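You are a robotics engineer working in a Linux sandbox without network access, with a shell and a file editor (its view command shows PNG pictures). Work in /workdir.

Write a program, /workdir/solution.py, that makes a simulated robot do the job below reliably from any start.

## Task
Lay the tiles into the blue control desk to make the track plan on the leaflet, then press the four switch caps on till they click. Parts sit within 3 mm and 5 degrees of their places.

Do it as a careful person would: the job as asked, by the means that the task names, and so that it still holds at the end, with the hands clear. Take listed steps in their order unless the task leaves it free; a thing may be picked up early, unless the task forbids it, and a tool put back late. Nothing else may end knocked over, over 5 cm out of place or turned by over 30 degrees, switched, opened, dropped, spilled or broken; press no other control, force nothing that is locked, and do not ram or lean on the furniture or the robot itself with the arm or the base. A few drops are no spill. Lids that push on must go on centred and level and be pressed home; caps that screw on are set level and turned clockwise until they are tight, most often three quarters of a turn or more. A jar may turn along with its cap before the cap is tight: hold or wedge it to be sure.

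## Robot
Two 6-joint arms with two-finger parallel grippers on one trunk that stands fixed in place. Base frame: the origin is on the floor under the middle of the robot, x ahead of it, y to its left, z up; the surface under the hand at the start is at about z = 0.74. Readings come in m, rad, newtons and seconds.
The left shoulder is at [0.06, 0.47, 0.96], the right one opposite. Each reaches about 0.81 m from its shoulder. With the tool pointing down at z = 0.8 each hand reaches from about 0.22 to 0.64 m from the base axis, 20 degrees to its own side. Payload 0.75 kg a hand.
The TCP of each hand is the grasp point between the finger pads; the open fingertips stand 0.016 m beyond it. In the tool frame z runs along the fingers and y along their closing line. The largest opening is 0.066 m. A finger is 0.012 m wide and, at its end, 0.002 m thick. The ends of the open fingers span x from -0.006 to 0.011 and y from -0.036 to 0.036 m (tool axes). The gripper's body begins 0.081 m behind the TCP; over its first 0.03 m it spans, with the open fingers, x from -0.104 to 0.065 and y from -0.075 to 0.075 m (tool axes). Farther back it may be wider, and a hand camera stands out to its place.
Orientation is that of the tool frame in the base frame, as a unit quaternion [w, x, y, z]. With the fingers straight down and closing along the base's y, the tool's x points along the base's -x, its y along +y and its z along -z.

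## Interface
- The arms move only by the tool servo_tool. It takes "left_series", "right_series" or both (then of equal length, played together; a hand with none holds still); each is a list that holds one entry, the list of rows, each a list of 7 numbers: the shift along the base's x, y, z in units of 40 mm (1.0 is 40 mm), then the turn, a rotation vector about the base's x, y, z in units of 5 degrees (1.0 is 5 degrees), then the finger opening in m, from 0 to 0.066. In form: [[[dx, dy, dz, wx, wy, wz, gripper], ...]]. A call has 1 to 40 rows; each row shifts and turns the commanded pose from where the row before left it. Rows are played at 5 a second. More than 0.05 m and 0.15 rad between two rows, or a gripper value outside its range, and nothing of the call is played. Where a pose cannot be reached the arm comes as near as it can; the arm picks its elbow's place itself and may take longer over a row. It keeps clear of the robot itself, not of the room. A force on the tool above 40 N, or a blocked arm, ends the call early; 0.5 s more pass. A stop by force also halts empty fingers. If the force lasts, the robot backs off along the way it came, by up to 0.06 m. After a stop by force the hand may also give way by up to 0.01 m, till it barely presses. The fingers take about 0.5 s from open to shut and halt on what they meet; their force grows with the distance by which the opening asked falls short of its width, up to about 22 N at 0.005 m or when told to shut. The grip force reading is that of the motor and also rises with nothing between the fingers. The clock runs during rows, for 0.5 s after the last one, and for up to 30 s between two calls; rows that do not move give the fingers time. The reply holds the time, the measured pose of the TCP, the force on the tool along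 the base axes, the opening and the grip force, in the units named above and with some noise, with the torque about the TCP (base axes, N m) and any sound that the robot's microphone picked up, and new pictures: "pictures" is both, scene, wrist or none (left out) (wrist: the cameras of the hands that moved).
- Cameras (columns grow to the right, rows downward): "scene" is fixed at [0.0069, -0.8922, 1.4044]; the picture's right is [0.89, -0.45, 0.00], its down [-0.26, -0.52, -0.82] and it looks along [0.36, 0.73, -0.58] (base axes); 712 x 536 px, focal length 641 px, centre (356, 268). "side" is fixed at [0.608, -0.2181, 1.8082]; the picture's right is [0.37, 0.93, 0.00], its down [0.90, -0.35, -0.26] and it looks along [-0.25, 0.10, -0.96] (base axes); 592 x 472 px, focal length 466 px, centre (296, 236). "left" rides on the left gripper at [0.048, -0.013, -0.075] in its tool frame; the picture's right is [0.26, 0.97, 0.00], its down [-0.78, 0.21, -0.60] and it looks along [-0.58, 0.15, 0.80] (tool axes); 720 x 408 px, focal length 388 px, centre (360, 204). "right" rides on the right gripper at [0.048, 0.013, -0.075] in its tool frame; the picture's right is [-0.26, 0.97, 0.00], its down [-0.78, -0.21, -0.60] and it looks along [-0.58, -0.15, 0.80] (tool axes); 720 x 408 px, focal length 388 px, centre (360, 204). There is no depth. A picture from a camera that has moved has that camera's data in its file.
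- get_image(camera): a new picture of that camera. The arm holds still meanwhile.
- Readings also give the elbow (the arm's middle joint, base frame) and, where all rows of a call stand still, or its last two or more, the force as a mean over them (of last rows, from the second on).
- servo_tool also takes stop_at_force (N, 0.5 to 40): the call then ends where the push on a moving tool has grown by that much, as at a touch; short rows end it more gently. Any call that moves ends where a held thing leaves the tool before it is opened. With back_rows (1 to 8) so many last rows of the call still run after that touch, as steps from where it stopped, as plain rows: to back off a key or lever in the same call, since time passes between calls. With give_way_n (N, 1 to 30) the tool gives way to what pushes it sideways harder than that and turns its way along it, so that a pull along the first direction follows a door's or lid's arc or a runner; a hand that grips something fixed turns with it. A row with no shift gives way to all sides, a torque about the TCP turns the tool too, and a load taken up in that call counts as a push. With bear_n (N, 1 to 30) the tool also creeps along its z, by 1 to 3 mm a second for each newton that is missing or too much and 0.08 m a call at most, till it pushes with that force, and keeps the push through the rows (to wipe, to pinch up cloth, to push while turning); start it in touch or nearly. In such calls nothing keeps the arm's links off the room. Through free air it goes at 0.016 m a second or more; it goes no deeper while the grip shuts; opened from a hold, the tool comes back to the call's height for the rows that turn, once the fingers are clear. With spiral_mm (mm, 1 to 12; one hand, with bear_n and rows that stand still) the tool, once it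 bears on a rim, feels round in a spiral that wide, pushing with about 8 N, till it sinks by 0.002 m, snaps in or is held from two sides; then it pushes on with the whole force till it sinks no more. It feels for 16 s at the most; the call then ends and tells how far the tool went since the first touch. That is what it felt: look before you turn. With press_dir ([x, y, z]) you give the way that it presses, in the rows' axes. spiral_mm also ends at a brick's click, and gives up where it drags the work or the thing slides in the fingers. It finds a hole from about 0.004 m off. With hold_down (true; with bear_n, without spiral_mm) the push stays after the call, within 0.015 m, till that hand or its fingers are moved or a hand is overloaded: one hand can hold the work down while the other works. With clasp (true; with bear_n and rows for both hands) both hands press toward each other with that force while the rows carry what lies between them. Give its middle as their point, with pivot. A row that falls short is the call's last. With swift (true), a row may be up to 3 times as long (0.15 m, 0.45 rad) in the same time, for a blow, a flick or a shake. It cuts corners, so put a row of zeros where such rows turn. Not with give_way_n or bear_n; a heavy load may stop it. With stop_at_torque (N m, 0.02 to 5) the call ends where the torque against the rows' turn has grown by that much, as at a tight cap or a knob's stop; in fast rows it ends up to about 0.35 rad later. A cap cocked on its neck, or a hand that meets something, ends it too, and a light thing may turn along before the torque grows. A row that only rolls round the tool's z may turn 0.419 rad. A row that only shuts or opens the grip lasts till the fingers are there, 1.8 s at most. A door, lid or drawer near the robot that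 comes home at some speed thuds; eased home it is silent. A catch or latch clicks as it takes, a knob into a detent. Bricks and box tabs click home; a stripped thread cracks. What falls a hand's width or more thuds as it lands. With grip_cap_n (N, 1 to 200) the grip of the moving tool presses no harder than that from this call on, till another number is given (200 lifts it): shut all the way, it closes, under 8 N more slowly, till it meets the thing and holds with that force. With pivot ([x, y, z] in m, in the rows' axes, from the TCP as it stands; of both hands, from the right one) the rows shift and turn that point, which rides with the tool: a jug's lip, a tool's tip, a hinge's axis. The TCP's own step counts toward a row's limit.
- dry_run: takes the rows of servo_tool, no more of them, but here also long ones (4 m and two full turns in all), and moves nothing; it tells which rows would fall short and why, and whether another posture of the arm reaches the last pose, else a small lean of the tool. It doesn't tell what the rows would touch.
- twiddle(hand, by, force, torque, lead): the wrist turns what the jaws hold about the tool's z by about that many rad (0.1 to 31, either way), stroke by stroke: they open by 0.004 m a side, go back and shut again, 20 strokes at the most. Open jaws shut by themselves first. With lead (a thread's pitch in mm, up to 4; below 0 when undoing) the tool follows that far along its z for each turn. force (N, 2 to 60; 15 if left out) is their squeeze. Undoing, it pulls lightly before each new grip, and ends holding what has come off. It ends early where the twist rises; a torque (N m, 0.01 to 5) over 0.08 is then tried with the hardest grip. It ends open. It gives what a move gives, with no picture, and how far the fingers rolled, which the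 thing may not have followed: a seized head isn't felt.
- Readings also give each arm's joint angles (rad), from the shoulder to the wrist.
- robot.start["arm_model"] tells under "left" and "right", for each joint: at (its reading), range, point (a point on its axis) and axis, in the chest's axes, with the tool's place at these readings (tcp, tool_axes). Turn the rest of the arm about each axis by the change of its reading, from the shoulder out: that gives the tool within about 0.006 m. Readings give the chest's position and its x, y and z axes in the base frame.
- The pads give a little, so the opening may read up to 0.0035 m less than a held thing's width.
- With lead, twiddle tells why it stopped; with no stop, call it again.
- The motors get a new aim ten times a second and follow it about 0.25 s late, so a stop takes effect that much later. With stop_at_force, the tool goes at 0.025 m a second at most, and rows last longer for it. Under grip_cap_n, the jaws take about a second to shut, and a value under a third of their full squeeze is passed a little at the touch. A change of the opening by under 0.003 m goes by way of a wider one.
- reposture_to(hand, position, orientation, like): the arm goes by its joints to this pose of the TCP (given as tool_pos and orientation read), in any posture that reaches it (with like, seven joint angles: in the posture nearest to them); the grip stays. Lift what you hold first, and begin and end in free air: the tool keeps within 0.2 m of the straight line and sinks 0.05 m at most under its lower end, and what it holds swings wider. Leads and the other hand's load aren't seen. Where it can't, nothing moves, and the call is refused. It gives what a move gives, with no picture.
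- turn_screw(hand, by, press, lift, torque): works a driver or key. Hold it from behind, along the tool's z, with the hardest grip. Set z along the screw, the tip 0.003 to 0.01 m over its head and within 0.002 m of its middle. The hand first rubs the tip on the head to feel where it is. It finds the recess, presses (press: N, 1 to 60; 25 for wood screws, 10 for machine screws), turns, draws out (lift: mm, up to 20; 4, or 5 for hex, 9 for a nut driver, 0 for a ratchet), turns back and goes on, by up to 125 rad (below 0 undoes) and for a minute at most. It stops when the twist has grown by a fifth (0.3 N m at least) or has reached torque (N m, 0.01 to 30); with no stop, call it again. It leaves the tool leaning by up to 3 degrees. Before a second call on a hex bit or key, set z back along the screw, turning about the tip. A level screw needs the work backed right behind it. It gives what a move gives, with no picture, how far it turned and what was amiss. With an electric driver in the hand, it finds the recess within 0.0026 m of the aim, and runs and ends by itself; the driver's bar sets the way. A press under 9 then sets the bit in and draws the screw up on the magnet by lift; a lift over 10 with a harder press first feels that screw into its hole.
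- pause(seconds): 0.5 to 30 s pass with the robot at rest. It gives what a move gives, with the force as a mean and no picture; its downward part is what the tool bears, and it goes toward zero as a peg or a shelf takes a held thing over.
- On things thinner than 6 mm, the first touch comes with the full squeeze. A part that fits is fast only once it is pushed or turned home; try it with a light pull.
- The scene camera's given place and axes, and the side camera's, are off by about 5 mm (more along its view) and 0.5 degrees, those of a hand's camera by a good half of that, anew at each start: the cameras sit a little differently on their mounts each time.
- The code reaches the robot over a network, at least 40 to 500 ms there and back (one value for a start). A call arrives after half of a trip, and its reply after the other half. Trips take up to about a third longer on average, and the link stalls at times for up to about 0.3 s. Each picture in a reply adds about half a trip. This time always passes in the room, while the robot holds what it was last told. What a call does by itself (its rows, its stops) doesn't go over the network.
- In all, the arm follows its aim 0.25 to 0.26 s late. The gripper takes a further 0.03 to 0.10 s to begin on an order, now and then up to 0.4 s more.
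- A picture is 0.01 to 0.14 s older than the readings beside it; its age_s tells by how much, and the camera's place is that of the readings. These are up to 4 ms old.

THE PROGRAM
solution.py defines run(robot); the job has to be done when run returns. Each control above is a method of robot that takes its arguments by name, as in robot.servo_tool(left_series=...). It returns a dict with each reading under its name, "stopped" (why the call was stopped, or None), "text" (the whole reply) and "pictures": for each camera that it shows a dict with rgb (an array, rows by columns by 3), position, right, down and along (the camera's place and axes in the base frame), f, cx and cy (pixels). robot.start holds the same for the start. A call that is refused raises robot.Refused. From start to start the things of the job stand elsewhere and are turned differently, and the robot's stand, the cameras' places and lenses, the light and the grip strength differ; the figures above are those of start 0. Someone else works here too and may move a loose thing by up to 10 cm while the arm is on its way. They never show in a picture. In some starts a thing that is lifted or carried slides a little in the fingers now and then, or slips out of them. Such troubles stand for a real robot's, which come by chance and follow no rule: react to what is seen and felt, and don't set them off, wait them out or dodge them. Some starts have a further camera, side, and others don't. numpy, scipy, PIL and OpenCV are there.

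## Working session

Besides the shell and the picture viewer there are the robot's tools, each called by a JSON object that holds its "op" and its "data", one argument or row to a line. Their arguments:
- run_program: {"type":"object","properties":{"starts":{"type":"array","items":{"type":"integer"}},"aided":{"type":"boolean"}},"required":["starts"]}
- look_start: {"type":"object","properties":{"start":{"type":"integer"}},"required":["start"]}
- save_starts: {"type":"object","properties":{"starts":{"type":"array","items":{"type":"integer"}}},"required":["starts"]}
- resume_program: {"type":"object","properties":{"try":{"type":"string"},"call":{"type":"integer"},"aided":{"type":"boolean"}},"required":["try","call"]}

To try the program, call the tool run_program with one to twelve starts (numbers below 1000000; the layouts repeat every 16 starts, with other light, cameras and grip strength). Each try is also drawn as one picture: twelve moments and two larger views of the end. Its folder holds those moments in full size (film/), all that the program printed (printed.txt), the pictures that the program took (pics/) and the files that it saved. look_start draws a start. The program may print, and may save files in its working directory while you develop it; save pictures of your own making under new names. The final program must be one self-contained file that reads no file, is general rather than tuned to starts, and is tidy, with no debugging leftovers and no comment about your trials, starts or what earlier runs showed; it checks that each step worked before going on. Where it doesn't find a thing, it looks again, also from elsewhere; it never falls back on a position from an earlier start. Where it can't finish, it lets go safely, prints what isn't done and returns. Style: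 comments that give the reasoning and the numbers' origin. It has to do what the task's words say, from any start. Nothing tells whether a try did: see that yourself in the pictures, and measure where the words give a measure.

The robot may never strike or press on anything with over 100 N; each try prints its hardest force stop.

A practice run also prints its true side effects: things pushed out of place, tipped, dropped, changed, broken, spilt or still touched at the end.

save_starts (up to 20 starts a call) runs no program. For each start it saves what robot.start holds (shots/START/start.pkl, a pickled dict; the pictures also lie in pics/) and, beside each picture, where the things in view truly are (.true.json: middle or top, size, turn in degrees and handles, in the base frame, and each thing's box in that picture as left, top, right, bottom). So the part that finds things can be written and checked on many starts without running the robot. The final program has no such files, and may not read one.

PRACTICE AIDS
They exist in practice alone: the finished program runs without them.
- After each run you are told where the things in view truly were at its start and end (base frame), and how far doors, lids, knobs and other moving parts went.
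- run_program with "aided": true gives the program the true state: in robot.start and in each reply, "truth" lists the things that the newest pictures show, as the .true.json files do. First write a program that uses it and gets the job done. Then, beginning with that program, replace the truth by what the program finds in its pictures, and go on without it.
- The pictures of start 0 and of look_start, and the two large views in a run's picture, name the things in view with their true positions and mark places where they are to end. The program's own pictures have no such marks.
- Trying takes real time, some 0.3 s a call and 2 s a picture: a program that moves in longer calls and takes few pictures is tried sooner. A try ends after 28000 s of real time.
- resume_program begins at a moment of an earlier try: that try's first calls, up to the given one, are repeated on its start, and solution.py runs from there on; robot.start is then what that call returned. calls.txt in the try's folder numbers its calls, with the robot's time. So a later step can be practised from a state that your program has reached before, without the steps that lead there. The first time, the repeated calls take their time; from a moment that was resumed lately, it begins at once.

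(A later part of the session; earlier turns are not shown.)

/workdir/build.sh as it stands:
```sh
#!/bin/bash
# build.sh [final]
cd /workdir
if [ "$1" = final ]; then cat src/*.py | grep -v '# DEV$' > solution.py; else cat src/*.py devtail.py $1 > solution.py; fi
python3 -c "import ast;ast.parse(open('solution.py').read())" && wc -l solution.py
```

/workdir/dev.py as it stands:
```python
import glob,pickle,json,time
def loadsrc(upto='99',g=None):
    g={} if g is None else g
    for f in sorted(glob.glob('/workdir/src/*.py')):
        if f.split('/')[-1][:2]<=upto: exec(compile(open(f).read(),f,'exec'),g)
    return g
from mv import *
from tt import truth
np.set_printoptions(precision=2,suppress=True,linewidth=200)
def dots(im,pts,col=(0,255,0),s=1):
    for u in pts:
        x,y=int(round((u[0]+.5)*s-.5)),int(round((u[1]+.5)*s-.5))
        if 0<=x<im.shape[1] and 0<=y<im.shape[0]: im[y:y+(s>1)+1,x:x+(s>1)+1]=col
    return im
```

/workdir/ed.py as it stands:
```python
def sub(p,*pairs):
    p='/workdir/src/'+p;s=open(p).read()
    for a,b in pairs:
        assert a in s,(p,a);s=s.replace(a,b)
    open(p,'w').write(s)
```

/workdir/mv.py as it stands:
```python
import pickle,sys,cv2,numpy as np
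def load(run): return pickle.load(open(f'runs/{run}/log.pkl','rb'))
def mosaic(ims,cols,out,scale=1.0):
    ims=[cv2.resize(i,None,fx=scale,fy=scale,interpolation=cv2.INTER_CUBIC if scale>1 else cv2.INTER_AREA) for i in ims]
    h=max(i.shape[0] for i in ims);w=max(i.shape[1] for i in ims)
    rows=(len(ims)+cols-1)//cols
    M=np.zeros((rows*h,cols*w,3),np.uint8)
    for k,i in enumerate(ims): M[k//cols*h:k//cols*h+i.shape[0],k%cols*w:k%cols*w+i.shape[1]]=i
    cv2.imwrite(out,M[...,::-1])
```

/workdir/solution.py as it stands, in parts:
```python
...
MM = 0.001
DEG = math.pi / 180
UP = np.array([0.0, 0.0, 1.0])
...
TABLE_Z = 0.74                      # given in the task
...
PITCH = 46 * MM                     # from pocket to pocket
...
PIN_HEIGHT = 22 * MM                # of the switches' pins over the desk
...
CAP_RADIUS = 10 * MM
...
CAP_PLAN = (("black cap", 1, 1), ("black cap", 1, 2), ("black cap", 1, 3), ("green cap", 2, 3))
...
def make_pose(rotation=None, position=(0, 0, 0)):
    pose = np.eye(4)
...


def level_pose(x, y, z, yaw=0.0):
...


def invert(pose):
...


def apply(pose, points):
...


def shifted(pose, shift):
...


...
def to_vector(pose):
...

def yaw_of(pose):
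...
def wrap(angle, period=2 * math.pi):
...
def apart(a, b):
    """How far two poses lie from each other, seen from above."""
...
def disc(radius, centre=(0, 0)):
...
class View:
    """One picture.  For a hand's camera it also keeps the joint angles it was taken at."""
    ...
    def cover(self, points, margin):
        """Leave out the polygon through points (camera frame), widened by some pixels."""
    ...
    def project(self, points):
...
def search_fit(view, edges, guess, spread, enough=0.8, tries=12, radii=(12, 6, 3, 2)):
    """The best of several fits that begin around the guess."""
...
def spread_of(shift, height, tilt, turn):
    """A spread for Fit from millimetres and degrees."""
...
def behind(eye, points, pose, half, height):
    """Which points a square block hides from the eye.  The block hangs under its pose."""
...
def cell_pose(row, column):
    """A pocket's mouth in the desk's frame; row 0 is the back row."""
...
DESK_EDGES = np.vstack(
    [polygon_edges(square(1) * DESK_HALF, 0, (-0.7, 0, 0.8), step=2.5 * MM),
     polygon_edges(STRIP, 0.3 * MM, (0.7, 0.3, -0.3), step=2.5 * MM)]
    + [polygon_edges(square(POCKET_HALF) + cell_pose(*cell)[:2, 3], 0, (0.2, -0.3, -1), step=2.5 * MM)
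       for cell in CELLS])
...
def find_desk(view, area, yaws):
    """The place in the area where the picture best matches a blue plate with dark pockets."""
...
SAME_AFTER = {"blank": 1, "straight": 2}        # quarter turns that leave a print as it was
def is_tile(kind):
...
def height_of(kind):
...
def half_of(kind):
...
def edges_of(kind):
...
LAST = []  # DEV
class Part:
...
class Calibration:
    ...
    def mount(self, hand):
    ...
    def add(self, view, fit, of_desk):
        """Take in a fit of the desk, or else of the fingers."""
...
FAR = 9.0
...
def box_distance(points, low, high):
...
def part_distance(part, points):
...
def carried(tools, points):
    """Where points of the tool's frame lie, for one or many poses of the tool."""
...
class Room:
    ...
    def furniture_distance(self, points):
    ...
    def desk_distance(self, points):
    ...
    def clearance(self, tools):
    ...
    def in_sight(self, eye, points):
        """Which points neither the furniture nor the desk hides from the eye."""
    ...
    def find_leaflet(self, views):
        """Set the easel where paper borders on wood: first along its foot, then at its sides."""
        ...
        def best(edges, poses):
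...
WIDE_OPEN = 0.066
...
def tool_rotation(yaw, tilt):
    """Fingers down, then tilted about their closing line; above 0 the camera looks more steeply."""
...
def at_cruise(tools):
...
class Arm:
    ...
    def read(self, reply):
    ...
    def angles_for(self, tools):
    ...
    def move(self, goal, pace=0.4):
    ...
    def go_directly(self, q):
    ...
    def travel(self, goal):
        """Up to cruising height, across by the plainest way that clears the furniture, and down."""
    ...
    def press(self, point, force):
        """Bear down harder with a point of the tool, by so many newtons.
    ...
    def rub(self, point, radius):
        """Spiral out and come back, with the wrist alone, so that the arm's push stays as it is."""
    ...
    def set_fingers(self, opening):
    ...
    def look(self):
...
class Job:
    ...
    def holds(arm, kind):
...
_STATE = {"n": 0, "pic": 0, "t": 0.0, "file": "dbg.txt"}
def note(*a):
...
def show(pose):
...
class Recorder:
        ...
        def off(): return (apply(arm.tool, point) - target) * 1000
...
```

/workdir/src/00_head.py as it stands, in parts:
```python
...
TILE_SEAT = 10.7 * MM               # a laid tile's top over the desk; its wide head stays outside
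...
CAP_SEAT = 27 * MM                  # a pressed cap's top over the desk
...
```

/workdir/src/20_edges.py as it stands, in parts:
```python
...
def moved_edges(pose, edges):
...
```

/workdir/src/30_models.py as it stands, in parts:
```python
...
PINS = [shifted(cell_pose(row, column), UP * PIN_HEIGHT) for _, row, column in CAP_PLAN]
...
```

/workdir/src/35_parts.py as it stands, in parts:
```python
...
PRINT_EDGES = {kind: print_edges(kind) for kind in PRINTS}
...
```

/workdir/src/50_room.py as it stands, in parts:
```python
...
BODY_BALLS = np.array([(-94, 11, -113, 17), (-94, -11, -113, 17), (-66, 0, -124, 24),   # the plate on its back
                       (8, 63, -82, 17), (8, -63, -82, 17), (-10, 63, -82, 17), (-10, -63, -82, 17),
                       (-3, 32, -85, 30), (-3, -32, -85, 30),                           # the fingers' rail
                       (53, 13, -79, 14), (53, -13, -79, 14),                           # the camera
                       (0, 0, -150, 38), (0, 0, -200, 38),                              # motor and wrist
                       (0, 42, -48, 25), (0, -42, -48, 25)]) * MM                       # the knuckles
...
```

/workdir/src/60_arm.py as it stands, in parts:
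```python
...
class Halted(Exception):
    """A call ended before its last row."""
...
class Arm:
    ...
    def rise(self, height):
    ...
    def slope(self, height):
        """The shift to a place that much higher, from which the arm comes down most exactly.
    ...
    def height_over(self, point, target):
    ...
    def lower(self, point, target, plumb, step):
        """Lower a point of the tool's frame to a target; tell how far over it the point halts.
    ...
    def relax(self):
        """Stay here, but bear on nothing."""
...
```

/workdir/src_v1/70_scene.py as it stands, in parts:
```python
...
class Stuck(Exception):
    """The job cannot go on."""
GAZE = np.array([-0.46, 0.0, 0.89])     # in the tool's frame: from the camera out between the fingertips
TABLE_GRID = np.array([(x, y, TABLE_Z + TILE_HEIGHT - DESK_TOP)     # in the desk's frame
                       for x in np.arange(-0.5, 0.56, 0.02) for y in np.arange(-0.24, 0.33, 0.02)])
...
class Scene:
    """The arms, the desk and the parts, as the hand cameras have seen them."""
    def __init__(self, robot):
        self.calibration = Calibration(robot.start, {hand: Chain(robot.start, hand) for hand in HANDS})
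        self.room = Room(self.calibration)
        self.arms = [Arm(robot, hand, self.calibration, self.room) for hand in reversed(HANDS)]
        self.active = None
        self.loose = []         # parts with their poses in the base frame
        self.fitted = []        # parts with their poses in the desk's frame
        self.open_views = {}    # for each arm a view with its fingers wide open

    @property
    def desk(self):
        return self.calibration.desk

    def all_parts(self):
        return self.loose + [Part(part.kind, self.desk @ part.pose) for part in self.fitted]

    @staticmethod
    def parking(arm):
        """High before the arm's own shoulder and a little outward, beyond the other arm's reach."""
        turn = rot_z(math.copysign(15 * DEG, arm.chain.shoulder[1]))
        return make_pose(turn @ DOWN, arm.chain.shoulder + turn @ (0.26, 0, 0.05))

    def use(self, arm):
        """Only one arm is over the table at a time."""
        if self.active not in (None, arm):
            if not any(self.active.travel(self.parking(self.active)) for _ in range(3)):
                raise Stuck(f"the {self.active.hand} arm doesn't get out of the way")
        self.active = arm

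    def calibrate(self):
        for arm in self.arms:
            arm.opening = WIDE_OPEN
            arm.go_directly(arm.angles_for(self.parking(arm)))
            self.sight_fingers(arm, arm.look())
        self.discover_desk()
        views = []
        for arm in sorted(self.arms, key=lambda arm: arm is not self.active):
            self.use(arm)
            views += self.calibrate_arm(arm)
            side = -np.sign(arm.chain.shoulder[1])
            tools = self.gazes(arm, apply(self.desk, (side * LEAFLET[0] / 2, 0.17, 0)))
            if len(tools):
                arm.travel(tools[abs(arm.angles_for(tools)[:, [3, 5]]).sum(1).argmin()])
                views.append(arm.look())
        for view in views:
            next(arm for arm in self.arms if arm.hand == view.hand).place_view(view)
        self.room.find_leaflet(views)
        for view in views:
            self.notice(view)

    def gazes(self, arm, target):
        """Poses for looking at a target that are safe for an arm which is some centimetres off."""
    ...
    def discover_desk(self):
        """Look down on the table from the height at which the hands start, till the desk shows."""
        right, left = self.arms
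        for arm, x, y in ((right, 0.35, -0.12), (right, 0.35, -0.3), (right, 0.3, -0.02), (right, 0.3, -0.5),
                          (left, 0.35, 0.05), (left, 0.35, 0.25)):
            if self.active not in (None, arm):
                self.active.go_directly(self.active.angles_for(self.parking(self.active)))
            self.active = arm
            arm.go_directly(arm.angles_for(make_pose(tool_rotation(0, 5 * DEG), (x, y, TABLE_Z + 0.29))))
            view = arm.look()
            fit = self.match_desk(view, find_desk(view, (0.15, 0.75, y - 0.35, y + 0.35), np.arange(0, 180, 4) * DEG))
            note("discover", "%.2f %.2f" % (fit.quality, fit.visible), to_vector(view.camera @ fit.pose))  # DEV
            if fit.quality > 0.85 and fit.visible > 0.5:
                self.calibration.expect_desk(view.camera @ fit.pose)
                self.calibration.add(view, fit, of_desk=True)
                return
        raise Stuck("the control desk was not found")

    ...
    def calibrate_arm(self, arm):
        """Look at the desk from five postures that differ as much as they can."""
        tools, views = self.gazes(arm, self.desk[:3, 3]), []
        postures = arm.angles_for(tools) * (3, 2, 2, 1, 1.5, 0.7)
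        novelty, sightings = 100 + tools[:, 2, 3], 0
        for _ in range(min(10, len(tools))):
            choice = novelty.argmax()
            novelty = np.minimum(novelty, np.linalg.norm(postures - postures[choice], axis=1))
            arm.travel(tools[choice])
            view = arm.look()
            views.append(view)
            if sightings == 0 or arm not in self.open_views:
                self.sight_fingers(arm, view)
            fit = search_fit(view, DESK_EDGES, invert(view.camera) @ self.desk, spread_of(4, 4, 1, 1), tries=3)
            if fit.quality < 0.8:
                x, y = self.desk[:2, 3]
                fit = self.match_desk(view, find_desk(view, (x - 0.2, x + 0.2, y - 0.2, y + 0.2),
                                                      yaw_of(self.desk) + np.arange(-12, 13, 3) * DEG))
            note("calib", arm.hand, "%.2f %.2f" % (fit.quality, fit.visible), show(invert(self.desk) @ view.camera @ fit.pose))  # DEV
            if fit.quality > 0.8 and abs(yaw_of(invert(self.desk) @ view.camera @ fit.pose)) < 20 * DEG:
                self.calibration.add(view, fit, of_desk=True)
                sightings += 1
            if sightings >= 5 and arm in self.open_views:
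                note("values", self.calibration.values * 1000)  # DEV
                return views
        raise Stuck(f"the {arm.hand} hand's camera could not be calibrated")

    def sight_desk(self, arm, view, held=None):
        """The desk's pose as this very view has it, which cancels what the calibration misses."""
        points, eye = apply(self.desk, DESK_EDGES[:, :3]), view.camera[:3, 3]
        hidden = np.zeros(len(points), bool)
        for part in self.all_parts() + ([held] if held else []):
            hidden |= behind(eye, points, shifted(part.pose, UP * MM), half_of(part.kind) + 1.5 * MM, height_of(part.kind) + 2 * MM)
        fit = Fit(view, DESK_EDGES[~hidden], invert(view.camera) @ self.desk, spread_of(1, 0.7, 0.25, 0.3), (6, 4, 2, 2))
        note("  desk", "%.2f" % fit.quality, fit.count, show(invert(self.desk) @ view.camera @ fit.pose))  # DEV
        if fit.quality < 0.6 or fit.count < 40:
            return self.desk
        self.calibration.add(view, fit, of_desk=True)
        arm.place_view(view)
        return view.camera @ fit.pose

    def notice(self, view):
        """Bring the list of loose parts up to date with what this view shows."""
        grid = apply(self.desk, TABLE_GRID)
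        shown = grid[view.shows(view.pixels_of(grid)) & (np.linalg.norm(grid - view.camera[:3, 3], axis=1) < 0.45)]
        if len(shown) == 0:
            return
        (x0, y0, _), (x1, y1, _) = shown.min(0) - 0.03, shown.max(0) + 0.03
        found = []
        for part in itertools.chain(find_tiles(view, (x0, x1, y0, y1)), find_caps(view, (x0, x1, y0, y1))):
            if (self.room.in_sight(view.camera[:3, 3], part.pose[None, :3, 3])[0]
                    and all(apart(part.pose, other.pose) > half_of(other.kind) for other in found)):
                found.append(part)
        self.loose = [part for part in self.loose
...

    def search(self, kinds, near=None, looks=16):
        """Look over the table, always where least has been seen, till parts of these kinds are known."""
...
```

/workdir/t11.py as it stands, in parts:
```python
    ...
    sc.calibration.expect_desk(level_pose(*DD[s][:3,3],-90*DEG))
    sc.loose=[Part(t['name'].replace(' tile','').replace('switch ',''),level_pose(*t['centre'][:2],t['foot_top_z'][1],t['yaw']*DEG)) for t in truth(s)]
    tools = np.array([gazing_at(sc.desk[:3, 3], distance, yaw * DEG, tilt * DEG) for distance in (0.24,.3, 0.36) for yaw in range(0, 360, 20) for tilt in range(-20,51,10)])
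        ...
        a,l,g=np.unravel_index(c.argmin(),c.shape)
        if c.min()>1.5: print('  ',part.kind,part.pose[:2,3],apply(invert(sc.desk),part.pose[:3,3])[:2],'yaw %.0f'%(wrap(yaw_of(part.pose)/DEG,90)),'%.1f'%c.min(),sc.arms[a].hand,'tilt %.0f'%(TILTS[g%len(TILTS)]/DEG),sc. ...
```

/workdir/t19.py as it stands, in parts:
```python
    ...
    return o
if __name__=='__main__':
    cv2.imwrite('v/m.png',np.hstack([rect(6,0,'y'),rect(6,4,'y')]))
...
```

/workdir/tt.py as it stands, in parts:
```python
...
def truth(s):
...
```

```bash
cd /workdir && python3 - <<'E'
from ed import sub
sub('70_scene.py',
("Room(self.calibration)","Room()"),
("        return self.calibration.desk\n","        return self.room.desk\n"),
('''        if self.active not in (None, arm):
            if not any(self.active.travel(self.parking(self.active)) for _ in range(3)):
                raise Stuck(f"the {self.active.hand} arm doesn't get out of the way")
        self.active = arm
''','''        if self.active not in (None, arm):
            self.active.travel(self.parking(self.active))
        self.active = arm

    def look_from(self, arm, tool):
        self.use(arm)
        with contextlib.suppress(Halted):
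            arm.travel(tool)
        return arm.look()
'''),
("arm.go_directly(arm.angles_for(self.parking(arm)))","arm.go_directly(self.parking(arm))"),
("            self.use(arm)\n            views +=","            views +="),
('''                arm.travel(tools[abs(arm.angles_for(tools)[:, [3, 5]]).sum(1).argmin()])
                views.append(arm.look())
''','''                views.append(self.look_from(arm, tools[abs(arm.angles_for(tools)[:, [3, 5]]).sum(1).argmin()]))
'''),
("self.active.go_directly(self.active.angles_for(self.parking(self.active)))","self.active.go_directly(self.parking(self.active))"),
("arm.go_directly(arm.angles_for(make_pose(tool_rotation(0, 5 * DEG), (x, y, TABLE_Z + 0.29))))","arm.go_directly(make_pose(tool_rotation(0, 5 * DEG), (x, y, TABLE_Z + 0.29)))"),
('''                self.calibration.add(view, fit, of_desk=True)
                return
''','''                self.calibrate_by(view, fit)
                return
'''),
('''    @staticmethod
    def match_desk(view, rough):
        """The pockets also match one place along or half a turn round, so all these are tried."""
        guesses = [invert(view.camera) @ rough @ level_pose(x * PITCH, y * PITCH, 0, yaw)
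                   for x, y in ((0, 0), (1, 0), (-1, 0), (0, 1), (0, -1)) for yaw in (0, math.pi)]
        fits = [search_fit(view, DESK_EDGES, guess, spread_of(4, 12, 3, 2), tries=3) for guess in guesses]
        return max(fits, key=lambda fit: fit.quality * min(fit.visible, 0.4))
''','''    def calibrate_by(self, view, fit):
        self.calibration.add(view, fit, of_desk=True)
        self.room.desk = self.room.anchor = self.calibration.desk

    def fit_desk(self, view, guess, spread, held=None, tries=3):
        """Fit what shows of the desk, and of the prints that lie in it, near this pose."""
        edges = np.vstack([DESK_EDGES] + [moved_edges(part.pose, PRINT_EDGES[part.kind])
                                          for part in self.fitted if is_tile(part.kind)])
        eye = apply(invert(guess), view.camera[:3, 3])
        others = [Part(part.kind, invert(guess) @ part.pose) for part in self.loose + ([held] if held else [])]
        for part in self.fitted + others:
            edges = edges[~behind(eye, edges[:, :3], shifted(part.pose, -0.1 * MM * UP),
                                  half_of(part.kind) + 2 * MM, height_of(part.kind))]
        return search_fit(view, edges, invert(view.camera) @ guess, spread, tries=tries)

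    def match_desk(self, view, rough, held=None):
        """The pockets also match one place along or half a turn round, so all these are tried."""
        fits = [self.fit_desk(view, rough @ level_pose(x * PITCH, y * PITCH, 0, yaw), spread_of(4, 12, 3, 2), held)
                for x, y in ((0, 0), (1, 0), (-1, 0), (0, 1), (0, -1)) for yaw in (0, math.pi)]
        return max(fits, key=lambda fit: fit.quality * min(fit.visible, 0.4))

    def seek_desk(self, view, held=None):
        """Fit the desk in a view of all of it, even if it isn't quite where it is expected."""
        fit = self.fit_desk(view, self.desk, spread_of(4, 4, 1, 1), held)
        if fit.quality < 0.8:
            x, y = self.desk[:2, 3]
            yaws = yaw_of(self.desk) + np.arange(-45, 46, 3) * DEG
            other = self.match_desk(view, find_desk(view, (x - 0.25, x + 0.25, y - 0.25, y + 0.25), yaws), held)
            return max(fit, other, key=lambda fit: fit.quality)
        return fit
'''),
('''            arm.travel(tools[choice])
            view = arm.look()
''','''            view = self.look_from(arm, tools[choice])
'''),
('''            fit = search_fit(view, DESK_EDGES, invert(view.camera) @ self.desk, spread_of(4, 4, 1, 1), tries=3)
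            if fit.quality < 0.8:
                x, y = self.desk[:2, 3]
                fit = self.match_desk(view, find_desk(view, (x - 0.2, x + 0.2, y - 0.2, y + 0.2),
                                                      yaw_of(self.desk) + np.arange(-12, 13, 3) * DEG))
''','''            fit = self.seek_desk(view)
'''),
('''                self.calibration.add(view, fit, of_desk=True)
                sightings += 1
''','''                self.calibrate_by(view, fit)
                sightings += 1
'''),
('''            if (self.room.in_sight(view.camera[:3, 3], part.pose[None, :3, 3])[0]
''','''            if (self.room.in_sight(view.camera[:3, 3], part.pose[None, :3, 3])[0]
                    and self.room.desk_distance(part.pose[:3, 3] - UP) > 0
'''),
('''            self.use(arm)
            arm.opening = WIDE_OPEN
            arm.travel(tool)
            self.notice(arm.look())
''','''            arm.opening = WIDE_OPEN
            self.notice(self.look_from(arm, tool))
'''))
s=open('src/70_scene.py').read()
a=s.index('    def sight_desk'); b=s.index('    def notice')
s=s[:a]+'''    def track_desk(self, view, held=None):
        """Take the desk's pose from this very view, which cancels what the calibration misses.

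        Tells whether the desk showed about where it had been.
        """
        fit = self.fit_desk(view, self.desk, spread_of(3, 0.7, 0.25, 1), held, tries=12)
        note("  desk", "%.2f" % fit.quality, fit.count, show(invert(self.desk) @ view.camera @ fit.pose), "anchor", show(invert(self.room.anchor) @ view.camera @ fit.pose))  # DEV
        found = fit.quality > 0.65 and fit.count > 40
        if found:
            self.room.desk = view.camera @ fit.pose
        return found

    def survey_desk(self, arm, held=None):
        """Look at the whole desk; held is a part with its pose in the tool's frame."""
        tools = self.gazes(arm, self.desk[:3, 3])
        cameras = (tools @ self.calibration.mount(arm.hand))[:, :3, 3] - self.desk[:3, 3]
        slant = np.linalg.norm(cameras[:, :2], axis=1) + np.linalg.norm(cameras, axis=1)
        for tool in tools[np.argsort(slant + 0.03 * abs(arm.angles_for(tools) - arm.q).sum(1))[:15:5]]:
            view = self.look_from(arm, tool)
            carried_part = held and Part(held.kind, arm.tool @ held.pose)
            fit = self.seek_desk(view, carried_part)
            note("  survey", "%.2f" % fit.quality, fit.count, show(invert(self.desk) @ view.camera @ fit.pose))  # DEV
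            if fit.quality > 0.7:
                seen = view.camera @ fit.pose
                self.room.desk = level_pose(*seen[:2, 3], self.room.anchor[2, 3], yaw_of(seen))
                self.track_desk(view, carried_part)
                return view
        raise Stuck("the control desk is no longer found")

    def measure(self, view, kind, pose, spread):
        """The part's pose if it shows near this one."""
        clear = view.clear.copy()
        if is_tile(kind):
            self.cover_switches(view, pose)
        guess = invert(view.camera) @ pose
        fit = search_fit(view, edges_of(kind), guess, spread, enough=0.75)
        part = (name_tile if is_tile(kind) else name_cap)(view, view.camera @ fit.pose)
        view.clear = clear
        note("  measure", kind, "%.2f %.2f" % (fit.quality, fit.visible), part and part.kind, np.round(LAST[1:], 3).tolist(), show(invert(guess) @ fit.pose))  # DEV
        return part.pose if fit.quality > 0.55 and part and part.kind == kind else None

    def cover_switches(self, view, tile):
        """Leave out of the view the pins and caps that stand higher than this tile's top."""
        posts = [(pin, 3.5 * MM) for pin in PINS] + [(part.pose, CAP_RADIUS) for part in self.fitted
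                                                     if not is_tile(part.kind)]
        for pose, radius in posts:
            top = self.desk @ pose
            if top[2, 3] > tile[2, 3]:
                points = [(x, y, z) for x, y in disc(radius) for z in (0, tile[2, 3] - top[2, 3])]
                seen = apply(invert(view.camera) @ top, points)
                view.cover(seen[cv2.convexHull(np.float32(view.project(seen)), returnPoints=False)[:, 0]], 2)

'''+s[b:]
open('src/70_scene.py','w').write(s)
E
cat > src/80_job.py <<'E'


# ---------------------------------------------------------------- planning a grip

TILTS = np.arange(-45, 46, 5) * DEG
DETOUR = 3.0                # the strain that is worth setting a part down and gripping it anew
REACH_GAPS = (8.5 * MM, 4 * MM)     # between finger and part before the grip: as a rule, and in a crowd
RELEASE_GAP = 4 * MM        # how far each finger opens to let go
TIP = np.array([3.8, 0, 16]) * MM   # midway between the fingertips, in the tool's frame
# The end of a finger: the corners of its tip and its outer corners 12, 24 and 40 mm up.
FINGER_END = np.array([(-1, 0, 16), (9, 0, 16), (-1, 2, 16), (9, 2, 16), (-5, 5, 4), (11, 7, 4),
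                       (-10, 8, -8), (14, 12, -8), (-17, 16, -24), (17, 19, -24)]) * MM


def grip_depth(kind):
    """How far the fingertips reach down a part's side.

    A tile is held high up, so that its foot is in the pocket before they meet its neighbours.
    """
    return 6.5 * MM if is_tile(kind) else 11 * MM


def grips_of(kind):
    """The tool's poses in the part's frame, and the strain that their tilt counts for."""
    depth, grips = grip_depth(kind), []
    turns = range(4) if is_tile(kind) else [0]
    for turn, tilt in itertools.product(turns, TILTS):
        rotation = tool_rotation(turn * 90 * DEG, tilt)
        position = -rotation @ (TIP - (0, 0, 0.4 * depth))
        position[2] = -depth - (FINGER_END @ rotation[2]).min()
        grips.append(make_pose(rotation, position))
    return np.array(grips), np.tile(((TILTS - 3 * DEG) / (30 * DEG)) ** 2, len(turns))


def like_poses(kind, pose):
    """The poses in which a part looks as it does in this one."""
    step = 90 * SAME_AFTER.get(kind, 4) if is_tile(kind) else 15
    return np.array([pose @ level_pose(0, 0, 0, turn * DEG) for turn in range(0, 360, step)])


class Plan:
    """The best way to take a part toward its goal: by which arm, with what grip and finger gap.

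    No arm reaches everything in every turn, so there are also spots on the table where the
    part can be set down and gripped anew, each with the strain of the way on from there.
    """

    def __init__(self, scene, part, goal, random):
        self.scene, self.part, self.goal = scene, part, goal
        self.others = [other for other in scene.all_parts() if other is not part]
        self.spots = self.free_spots()
        grips, tilted = grips_of(part.kind)
        tools = like_poses(part.kind, part.pose)[:, None] @ grips
        tight = np.array([8 * np.maximum(1 - self.finger_room(tools, gap) / (3 * MM), 0) + 1.5 * rank
                          for rank, gap in enumerate(REACH_GAPS)])
        taking = np.array([self.strain(arm, tools) + tight.min(0) + tilted + 0.1 * (arm is not scene.active)
                           for arm in scene.arms])
        placing = np.array([self.goal_strain(arm, grips).min(0) + tilted for arm in scene.arms])[:, None]
        resting = np.array([self.strain(arm, self.spots[:, None] @ grips) + 0.5 * tilted for arm in scene.arms])
        self.onward = DETOUR + (resting + placing).min((0, 2))
        total = taking + np.minimum(placing, (resting + self.onward[:, None]).min(1, keepdims=True))
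        arm, like, grip = np.unravel_index((total + random(total.shape)).argmin(), total.shape)
        self.total, self.arm = total[arm, like, grip], scene.arms[arm]
        self.grip, self.gap = invert(part.pose) @ tools[like, grip], REACH_GAPS[tight[:, like, grip].argmin()]
        note("plan", part.kind, self.arm.hand, "turn", like, grip // len(TILTS), "tilt %.0f" % (TILTS[grip % len(TILTS)] / DEG), "total %.2f direct %.2f" % (self.total, (taking + placing).min()), "gap", self.gap)  # DEV

    def strain(self, arm, tools):
        """The arm's strain in these poses and above them; infinite where the hand's body has no room."""
        strain = np.maximum(arm.strain(tools), arm.strain(at_cruise(tools)))
        easy = np.isfinite(strain)
        room = (self.distance(carried(tools[easy], BODY_BALLS[:, :3])) - BODY_BALLS[:, 3]).min(-1)
        strain[easy] += np.where(room < 0, np.inf, 2 * np.maximum(1 - room / (8 * MM), 0))
        return strain

    def distance(self, points):
        """From the table, the desk with its pins, and the other parts."""
        local = apply(invert(self.scene.desk), points)
        return np.min([points[..., 2] - TABLE_Z, self.scene.room.desk_distance(points)]
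                      + [box_distance(local - pin[:3, 3], (-5 * MM, -5 * MM, -FAR), (5 * MM, 5 * MM, 0)) for pin in PINS]
                      + [part_distance(part, points) for part in self.others], axis=0)

    def finger_room(self, tools, gap):
        one = FINGER_END + (0, half_of(self.part.kind) + gap, 0)
        return self.distance(carried(tools, np.vstack([one, one * (1, -1, 1)]))).min(-1)

    def goal_strain(self, arm, grips):
        """For each of the goal's like poses and each grip."""
        tools = like_poses(self.goal.kind, self.scene.desk @ self.goal.pose)[:, None] @ grips
        return self.strain(arm, tools) + 0.4 * (self.finger_room(tools, RELEASE_GAP) < MM)

    def free_spots(self):
        """Poses on the bare table, away from its edge, where both arms reach best."""
        room, kind = self.scene.room, self.part.kind
        grid = apply(room.anchor, TABLE_GRID[TABLE_GRID[:, 1] > -0.19])
        grid[:, 2] = TABLE_Z + height_of(kind)
        free = np.min([room.desk_distance(grid), room.furniture_distance(grid) - 0.04]
                      + [part_distance(part, grid) for part in self.others], axis=0)
        stretch = np.max([np.linalg.norm((grid - arm.chain.shoulder)[:, :2], axis=1) for arm in self.scene.arms], axis=0)
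        stretch[free < 1.4 * half_of(kind) + 14 * MM] = np.inf
        spots = []
        for _ in range(6):
            spot = grid[stretch.argmin()]
            stretch[np.linalg.norm(grid - spot, axis=1) < 0.035] = np.inf
            spots += [level_pose(*spot, turn * DEG) for turn in range(0, 360, 15)]
        return np.array(spots)


# ---------------------------------------------------------------- doing the job

def in_place(kind, pose, place):
    """Whether a part sits within two thirds of the 3 mm and 5 degrees that are allowed."""
    offs = [to_vector(invert(like) @ pose) for like in like_poses(kind, place)]
    turns = slice(3, 6) if is_tile(kind) else slice(3, 5)
    return any(np.linalg.norm(off[:3]) < 2 * MM and np.linalg.norm(off[turns]) < 3.3 * DEG for off in offs)


class Job:
    def __init__(self, robot):
        self.scene = Scene(robot)
        self.random = np.random.default_rng(0)
        # The goals: parts with their poses in the desk's frame.
        self.tiles = [Part(kind, cell_pose(row, column) @ level_pose(0, 0, TILE_SEAT, turns * 90 * DEG))
                      for row, entries in enumerate(PLAN) for column, (kind, turns) in enumerate(entries)]
        self.caps = [Part(kind, shifted(cell_pose(row, column), UP * CAP_SEAT)) for kind, row, column in CAP_PLAN]

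    def undone(self):
        return [goal for goal in self.tiles + self.caps if goal not in self.scene.fitted]

    @staticmethod
    def hover(arm, tool):
        """A pose over this one from which the camera has what lay between the fingers in full view."""
        ways = [tool[:3, :3] @ (GAZE * share + UP * (1 - share)) for share in (0.8, 0.5, 0.25, 0)] + [UP]
        tools = np.array([shifted(tool, way / way[2] * 40 * MM) for way in ways if abs(way[2]) > 0.6])
        return tools[np.minimum(arm.strain(tools), 99).round().argmin()]

    def pick(self, plan):
        """Grip the part; give its pose in the tool's frame, or None if it isn't held."""
        scene, arm, part, kind = self.scene, plan.arm, plan.part, plan.part.kind
        scene.use(arm)
        arm.opening = WIDE_OPEN
        arm.travel(self.hover(arm, part.pose @ plan.grip))
        view = arm.look()
        pose = scene.measure(view, kind, part.pose, spread_of(5, 3, 0.5, 3 if is_tile(kind) else 0.1))
        if pose is None:
            scene.loose.remove(part)
            scene.notice(view)
            return None
        change, part.pose = to_vector(invert(part.pose) @ pose), pose
        if np.linalg.norm(change[:3]) > 10 * MM or np.linalg.norm(change[3:]) > 6 * DEG:
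            return None
        tool, opening = pose @ plan.grip, 2 * (half_of(kind) + plan.gap)
        arm.opening = opening
        arm.move(shifted(tool, UP * grip_depth(kind) + arm.slope(10 * MM)))
        if arm.lower(TIP, apply(tool, TIP), plumb=4 * MM, step=7 * MM) < 2 * MM:
            arm.set_fingers(0)
            note("  width %.1f" % (arm.width * 1000), show(invert(tool) @ arm.tool))  # DEV
            if arm.holds(kind):
                pose = scene.measure(arm.look(), kind, arm.tool @ invert(plan.grip), spread_of(1.5, 1.5, 0.7, 1))
                if pose is not None:
                    scene.loose.remove(part)
                    return invert(arm.tool) @ pose
            arm.set_fingers(opening)
        arm.rise(25 * MM)
        return None

    def carry(self, plan, held):
        """Take the held part to its goal or to a spot on the way there; give where it was put."""
        scene, arm, goal, kind = self.scene, plan.arm, plan.goal, plan.part.kind
        likes = like_poses(kind, goal.pose)
        pinned = any(apart(pin, goal.pose) < MM for pin in PINS)
        # How high over its seat the part is when its underside meets the pin or the pocket's mouth.
        mouth = PIN_HEIGHT * pinned + height_of(kind) - goal.pose[2, 3]
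        for attempt in range(10):
            grip = invert(held)
            strains = np.r_[np.minimum(plan.goal_strain(arm, grip[None])[:, 0], 200) + 300 * (attempt >= 6),
                            np.minimum(plan.strain(arm, plan.spots @ grip), 100) + np.minimum(plan.onward, 50)]
            choice = strains.argmin()
            home = choice < len(likes)
            note("carry", kind, "choice", choice, len(likes), "%.2f" % strains[choice])  # DEV
            place = scene.desk @ likes[choice] if home else plan.spots[choice - len(likes)]
            plumb = mouth if home else 0.0
            above = shifted(place @ grip, UP * plumb + arm.slope(30 * MM))
            if apart(arm.tool, above) > 15 * MM:
                arm.travel(at_cruise(above))
            arm.move(above)
            view = arm.look()
            pose = scene.measure(view, kind, arm.tool @ held, spread_of(1.5, 1.5, 1.5, 1))
            if pose is None:
                pose = scene.measure(view, kind, arm.tool @ held, spread_of(5, 4, 12, 3))
            if not arm.holds(kind):
                raise Halted(f"the {kind} has slipped out")
            if pose is not None:
                slid, held = to_vector(invert(arm.tool @ held) @ pose), invert(arm.tool) @ pose
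                if np.linalg.norm(slid[:3]) > 4 * MM or np.linalg.norm(slid[3:]) > 5 * DEG:
                    continue
            if home:
                if not scene.track_desk(view, Part(kind, arm.tool @ held)):
                    scene.survey_desk(arm, Part(kind, held))
                    continue
                place = scene.desk @ likes[choice]
            arm.move(shifted(place @ invert(held), UP * plumb + arm.slope(17 * MM)))
            if not home:
                bottom = -UP * height_of(kind)
                arm.lower(apply(held, bottom), apply(place, bottom) - UP * 3 * MM, plumb=0, step=5 * MM)
                return arm.tool @ held
            if self.insert(plan, held, place, mouth):
                return place
            arm.rise((place @ invert(held))[2, 3] + mouth + 20 * MM - arm.tool[2, 3])
        raise Stuck(f"the {kind} doesn't stay put in the fingers")

    @staticmethod
    def insert(plan, held, place, mouth):
        """Lower the held part till pocket or pin guide it well; tell whether it went that deep."""
        arm, kind = plan.arm, plan.part.kind
        # The fingers need room to open.  A cap is let go before it meets its catch.
        shorts = np.arange(0 if is_tile(kind) else 2, 12, 0.5) * MM
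        room = plan.finger_room(np.array([shifted(place @ invert(held), UP * short) for short in shorts]), RELEASE_GAP)
        short = shorts[np.minimum(room, 0.2 * MM).argmax()]
        bottom = -UP * height_of(kind)
        point, target = apply(held, bottom), apply(place, bottom) + UP * short
        height = arm.lower(point, target, plumb=mouth - short, step=4.5 * MM)
        note("  lowered: short %.1f left %.1f" % (short * 1000, height * 1000), show(invert(place) @ arm.tool @ held))  # DEV
        # Halted on a rim, the part is pressed lightly and then rubbed round till it drops in.
        for radius in (0, 2.5 * MM, 4 * MM):
            if height < 2.5 * MM:
                break
            arm.relax()
            arm.press(point, 3)
            if radius:
                arm.rub(point, radius)
            note("  RUB %.1f" % (radius * 1000), show(invert(place) @ arm.tool @ held))  # DEV
            if arm.height_over(point, target) < height - 1.5 * MM:
                height = arm.lower(point, np.r_[apply(arm.tool, point)[:2], target[2]], plumb=FAR, step=4.5 * MM)
                note("  lowered: left %.1f" % (height * 1000), show(invert(place) @ arm.tool @ held))  # DEV
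        return height < 2.5 * MM and np.linalg.norm((apply(arm.tool, point) - target)[:2]) < 5 * MM

    def let_go(self, arm, kind):
        """Open, rise and look at what was set down."""
        arm.relax()
        arm.set_fingers(2 * (half_of(kind) + RELEASE_GAP))
        return self.step_back(arm)

    def step_back(self, arm):
        hover = self.hover(arm, arm.tool)
        arm.rise(25 * MM)
        arm.opening = WIDE_OPEN
        arm.move(hover)
        return arm.look()

    def press_on(self, arm, pose, force):
        """Press on a part's top with the shut fingertips, till it clicks or this force is reached."""
        clicks, rotation = arm.clicks, arm.tool[:3, :3]
        tip = TIP - (np.clip(rotation[2, 0] * 20, -3, 3) * MM, 0, 0)        # toward its lower corner
        arm.opening = 0
        for height in (30 * MM, 15 * MM):
            arm.move(make_pose(rotation, pose[:3, 3] - rotation @ tip + arm.slope(height)))
        arm.lower(tip, pose[:3, 3], plumb=2 * MM, step=4.5 * MM)
        for _ in range(round(force / 3)):
            if arm.clicks > clicks or arm.height_over(tip, pose[:3, 3]) < -12 * MM:
                break
            arm.press(tip, 3)
            note("  PRESS", (apply(arm.tool, tip) - pose[:3, 3]) * 1000)  # DEV
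        arm.relax()
        return self.step_back(arm)

    def finish(self, arm, goal, place, clicks):
        """Let go, see where the part lies, and press it home if it is on its way in."""
        scene, kind = self.scene, goal.kind
        view = self.let_go(arm, kind)
        for pressed in range(3):
            if apart(place, scene.desk @ goal.pose) < PITCH / 2:
                if not scene.track_desk(view, Part(kind, place)):
                    view = scene.survey_desk(arm)
                place = make_pose(place[:3, :3], (scene.desk @ goal.pose)[:3, 3])
            pose = scene.measure(view, kind, place, spread_of(2, 3, 3 if is_tile(kind) else 0.7, 2))
            if pose is None:
                pose = scene.measure(view, kind, shifted(place, UP * 4 * MM), spread_of(3, 5, 8, 4))
            if pose is None:
                return
            seat = scene.desk @ goal.pose
            if in_place(kind, pose, seat) and (is_tile(kind) or arm.clicks > clicks or pressed == 2):
                scene.fitted.append(goal)
                return
            if apart(pose, seat) > 3 * MM or pressed == 2:
                scene.loose.append(Part(kind, pose))
                return
            # A cap clicks at about 10 N.
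            view = self.press_on(arm, pose, 6 if is_tile(kind) else 21)

    def fit(self, goal):
        """Bring one part to its goal, in as many goes as that takes."""
        scene, last_seen = self.scene, None
        for attempt in range(10):
            note("== step", goal.kind, attempt)  # DEV
            scene.search([other.kind for other in self.undone() if other.kind == goal.kind], near=last_seen)
            # What has failed more than once is tried in another way.
            plans = [Plan(scene, part, goal, lambda shape: self.random.uniform(0, max(attempt - 2, 0), shape))
                     for part in scene.loose if part.kind == goal.kind]
            plan = min(plans, key=lambda plan: plan.total, default=None)
            if plan is None or plan.total == math.inf:
                return
            arm, last_seen, clicks = plan.arm, plan.part.pose, plan.arm.clicks
            try:
                held = self.pick(plan)
                if held is not None:
                    last_seen = self.carry(plan, held)
                    self.finish(arm, goal, last_seen, clicks)
            except Halted as halt:
                note("HALTED", halt, arm.width, arm.tool[:3, 3] * 1000)  # DEV
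                last_seen = arm.tool
                arm.set_fingers(WIDE_OPEN)
                arm.rise(30 * MM)
                scene.notice(arm.look())
            if goal in scene.fitted:
                return

    def inspect(self):
        """Look at the whole desk, and no longer count as fitted what isn't in its place."""
        scene = self.scene
        view = scene.survey_desk(scene.active)
        for goal in list(scene.fitted):
            place = scene.desk @ goal.pose
            pose = scene.measure(view, goal.kind, place, spread_of(1, 0.7, 0.7, 1))
            if pose is None or not in_place(goal.kind, pose, place):
                note("AMISS", goal.kind)  # DEV

    def do(self):
        self.scene.calibrate()
        self.scene.search([goal.kind for goal in self.undone()])
        for goals in (self.tiles, self.caps):
            for goal in goals:
                self.fit(goal)
            self.inspect()
        self.scene.use(None)


def run(robot):
    job = Job(robot)
    job.do()
    print("not done:", [goal.kind for goal in job.undone()])
E
./build.sh && cat > t20.py <<'E'
from dev import *
exec(open('solution.py').read());_STATE['file']='/tmp/plan.txt'
np.set_printoptions(precision=2)
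DD=pickle.load(open('v/desks2.pkl','rb'))
print(type(DD),DD[0])
E
python3 t20.py; ls v/*.pkl; grep -l easel t1*.py; cat t13.py | head -40
```

```text
1644 solution.py
<class 'dict'> (array([[ 0.  ,  1.  ,  0.  ,  0.43],
       [-1.  ,  0.  ,  0.  , -0.16],
       [ 0.  ,  0.  ,  1.  ,  0.77],
       [ 0.  ,  0.  ,  0.  ,  1.  ]]), [array([[ 0.89, -0.26,  0.37,  0.01],
       [-0.45, -0.52,  0.73, -0.89],
       [-0.  , -0.82, -0.58,  1.4 ],
       [ 0.  ,  0.  ,  0.  ,  1.  ]]), array([[ 0.37,  0.9 , -0.25,  0.6 ],
       [ 0.93, -0.35,  0.09, -0.22],
       [-0.  , -0.26, -0.96,  1.81],
       [ 0.  ,  0.  ,  0.  ,  1.  ]])])
v/caps.pkl
v/desks.pkl
v/desks2.pkl
v/fit3.pkl
v/fit3b.pkl
v/prints.pkl
from dev import *
loadsrc('50',globals())
OUT=polygon_edges(square(TILE_HALF),0,(0,.4,.6),step=.004)
def moved(E,W): return np.c_[apply(W,E[:,:3]),E[:,3:6]@W[:3,:3].T,E[:,6:]]
DD=pickle.load(open('v/desks.pkl','rb'));DD[12][0,3]=.432
ims=[];out={}
for s in range(16):
    st=pickle.load(open(f'shots/{s}/start.pkl','rb'))
    E=np.vstack([moved(OUT,level_pose(*t['centre'][:2],.762,t['yaw']*DEG)) for t in truth(s) if 'tile' in t['name']])
    o=[]
    for c in ('scene','side'):
        v=View(st['pictures'][c]);E2=moved(E,invert(v.camera));f=search_fit(v,E2,np.eye(4),spread_of(5,8,.5,.5),radii=(8,6,4,2,2));v.camera=v.camera@invert(f.pose)
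        g=search_fit(v,DESK_EDGES,invert(v.camera)@level_pose(*DD[s][:3,3],-90*DEG),spread_of(8,1,.2,.5),radii=(3,2,2),tries=40);D=v.camera@g.pose;o.append((g.quality,D,v))
        print(s,c,'%.2f %.2f'%(f.quality,g.quality),D[:3,3]*1000,'%.1f'%(yaw_of(D)/DEG),end=' | ')
    print();D=max(o,key=lambda a:a[0])[1];D=level_pose(*D[:2,3],.766,-90*DEG);out[s]=(D,[a[2].camera for a in o])
    v=o[0][2];x,y=np.meshgrid(np.arange(.15,.5,.001),np.arange(.4,.1,-.001))
    im=sample(v.rgb,v.pixels_of(apply(D,np.dstack([x,y,x*0-.026])))).astype(np.uint8)
    im[(abs(wrap(x,.05))<.0005)&(abs(wrap(y,.05))<.005)|(abs(wrap(x,.05))<.005)&(abs(wrap(y,.05))<.0005)]=(255,0,0)
    ims.append(im)
pickle.dump(out,open('v/desks2.pkl','wb'))
mosaic(ims,4,'v/a.png',1.2)
```

```bash
cd /workdir && cat > t20.py <<'E'
from dev import *
import sys
exec(open('solution.py').read());_STATE['file']='/tmp/plan.txt'
np.set_printoptions(precision=2)
DD=pickle.load(open('v/desks2.pkl','rb'))
class R: pass
def setup(s):
    r=R();r.start=pickle.load(open(f'shots/{s}/start.pkl','rb'));job=Job(r);sc=job.scene
    sc.room.desk=sc.room.anchor=DD[s][0]
    vs=[]
    for c,cam in zip(('scene','side'),DD[s][1]):
        v=View(r.start['pictures'][c]);v.camera=cam;vs.append(v)
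    sc.room.find_leaflet(vs)
    sc.loose=[Part(t['name'].replace(' tile','').replace('switch ',''),level_pose(*t['centre'][:2],t['foot_top_z'][1],t['yaw']*DEG)) for t in truth(s)]
    return job,sc
if __name__=='__main__':
  for s in map(int,sys.argv[1:]) if sys.argv[1:] else range(16):
    job,sc=setup(s); t0=time.time(); out=[]
    for goal in job.undone():
        plans=[Plan(sc,p,goal,np.zeros) for p in sc.loose if p.kind==goal.kind]
        plan=min(plans,key=lambda p:p.total)
        tool=plan.part.pose@plan.grip
        st=plan.strain(plan.arm,tool[None])[0]
        out.append('%.1f'%plan.total)
        if st>1 or plan.total>7 or plan.gap<.005:
            print('   ',goal.kind,plan.part.pose[:2,3],apply(invert(sc.desk),plan.part.pose[:3,3])[:2],'yaw %.0f'%wrap(yaw_of(plan.part.pose)/DEG,90),'total %.1f take %.1f'%(plan.total,st),plan.arm.hand,'tilt %.0f'%(math.asin(tool[2,0])/DEG),'clear %.0f'%(sc.room.clearance(tool)*1000),'finger %.1f'%(plan.finger_room(tool,plan.gap)*1000),plan.gap,plan.arm.angles_for(tool))
        sc.loose.remove(plan.part);sc.fitted.append(goal)
    print(s,'easel',sc.room.easel[:2,3]*1000,' '.join(out),'%.0fs'%(time.time()-t0))
E
python3 t20.py
```

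```text
0 easel [ 15.   144.71] 0.1 3.1 0.1 4.1 0.1 1.5 1.7 0.5 0.1 0.9 3.5 0.5 0.1 0.1 0.1 2.2 6s
1 easel [ 10.   144.29] 0.1 2.4 0.1 5.0 0.5 0.5 3.5 0.8 0.3 0.8 4.1 0.5 0.1 0.1 1.2 0.7 5s
2 easel [  2. 152.] 1.2 2.2 0.1 4.5 0.2 0.5 2.6 0.5 0.8 0.6 1.3 0.5 0.1 0.1 1.2 0.5 5s
3 easel [  1. 152.] 3.1 0.6 0.4 3.1 0.1 0.5 0.5 2.6 1.0 0.9 0.6 0.5 0.3 0.1 1.3 0.7 5s
4 easel [ 26.97 144.68] 0.4 2.2 0.1 3.9 0.1 0.5 2.1 0.7 0.9 0.5 0.8 0.5 0.1 0.1 1.8 1.2 5s
    blank [ 0.68 -0.44] [0.33 0.19] yaw 16 total 1.7 take 1.3 right tilt 15 clear 9 finger 15.5 0.0085 [0.02 0.98 0.98 0.08 0.93 2.85]
    black cap [0.49 0.04] [-0.15  0.  ] yaw -37 total 3.0 take 1.8 right tilt 25 clear 88 finger 5.0 0.0085 [0.83 1.12 0.78 0.2  0.84 2.68]
5 easel [-19.   128.27] 1.4 3.4 0.2 3.1 0.5 0.5 4.0 0.5 1.7 3.5 0.5 0.5 0.1 0.1 3.0 3.2 6s
    black cap [ 0.6  -0.05] [-0.01  0.12] yaw 7 total 6.7 take 3.4 right tilt -35 clear 29 finger 5.0 0.0085 [ 0.72  1.14  0.8  -0.32  0.65  0.53]
6 easel [  0.  153.5] 5.6 4.9 0.8 3.1 0.9 0.8 3.5 0.5 0.8 1.2 3.5 0.5 0.2 3.7 6.7 3.1 6s
    points [ 0.66 -0.35] [0.35 0.23] yaw 30 total inf take inf right tilt -45 clear -15 finger 15.5 0.0085 [ 0.09  0.82  1.52  1.35  0.31 -1.66]
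7 easel [ 24.93 116.42] 1.6 1.0 1.5 4.9 2.1 0.5 inf 0.5 1.1 0.5 0.6 0.5 0.1 0.1 0.1 0.4 5s
    blank [ 0.71 -0.4 ] [0.24 0.23] yaw 4 total inf take inf right tilt -45 clear -6 finger 15.5 0.0085 [ 0.12  0.9   1.34 -0.3   0.13  0.33]
8 easel [-24.99 125.98] 0.4 5.4 0.2 4.2 0.1 0.5 0.5 0.5 inf 0.9 0.6 0.5 0.1 0.1 4.2 2.4 5s
9 easel [  1.  153.5] 0.1 0.2 0.1 3.1 0.8 0.5 3.5 0.5 0.1 0.5 1.8 0.5 0.1 0.4 1.8 1.4 5s
    black cap [ 0.63 -0.41] [0.3  0.19] yaw -7 total 2.0 take 1.2 right tilt -15 clear 12 finger 5.0 0.0085 [ 0.02  1.06  0.84  0.27  1.28 -1.77]
10 easel [ 62.   137.43] 0.3 3.1 0.1 4.0 0.1 0.5 4.4 0.5 0.1 1.5 0.6 0.5 0.1 1.6 2.0 3.2 5s
    buffer stop [ 0.26 -0.26] [ 0.16 -0.18] yaw 11 total 1.8 take 1.4 right tilt 10 clear 7 finger 15.5 0.0085 [ 0.92  0.33  2.26 -0.21  0.67 -0.68]
11 easel [ 18.  156.5] 1.8 3.2 0.1 3.1 0.1 0.5 4.4 0.5 0.1 1.5 1.2 0.5 0.2 0.5 5.1 1.4 5s
    green cap [0.55 0.02] [-0.03  0.12] yaw 16 total 3.7 take 1.9 left tilt -25 clear 24 finger 3.9 0.0085 [-0.77  1.12  0.76  0.15  0.84 -0.34]
12 easel [  2. 152.] 3.7 0.6 0.4 3.1 0.6 0.8 5.5 2.5 1.1 0.5 0.6 0.5 0.1 0.1 0.1 3.7 5s
13 easel [ -6.   150.46] 0.4 0.6 0.1 3.6 0.8 0.5 4.0 1.1 0.7 0.9 0.8 0.5 0.1 0.4 1.1 1.2 5s
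14 easel [ -1. 155.] 5.1 4.6 0.6 3.4 0.9 0.8 3.5 0.5 0.7 1.2 3.0 0.5 0.2 0.4 3.6 3.1 6s
15 easel [  3.   147.54] 0.3 3.2 0.1 1.7 1.2 0.5 3.5 0.6 1.1 0.5 3.5 0.6 0.1 0.2 3.2 6.3 5s
```

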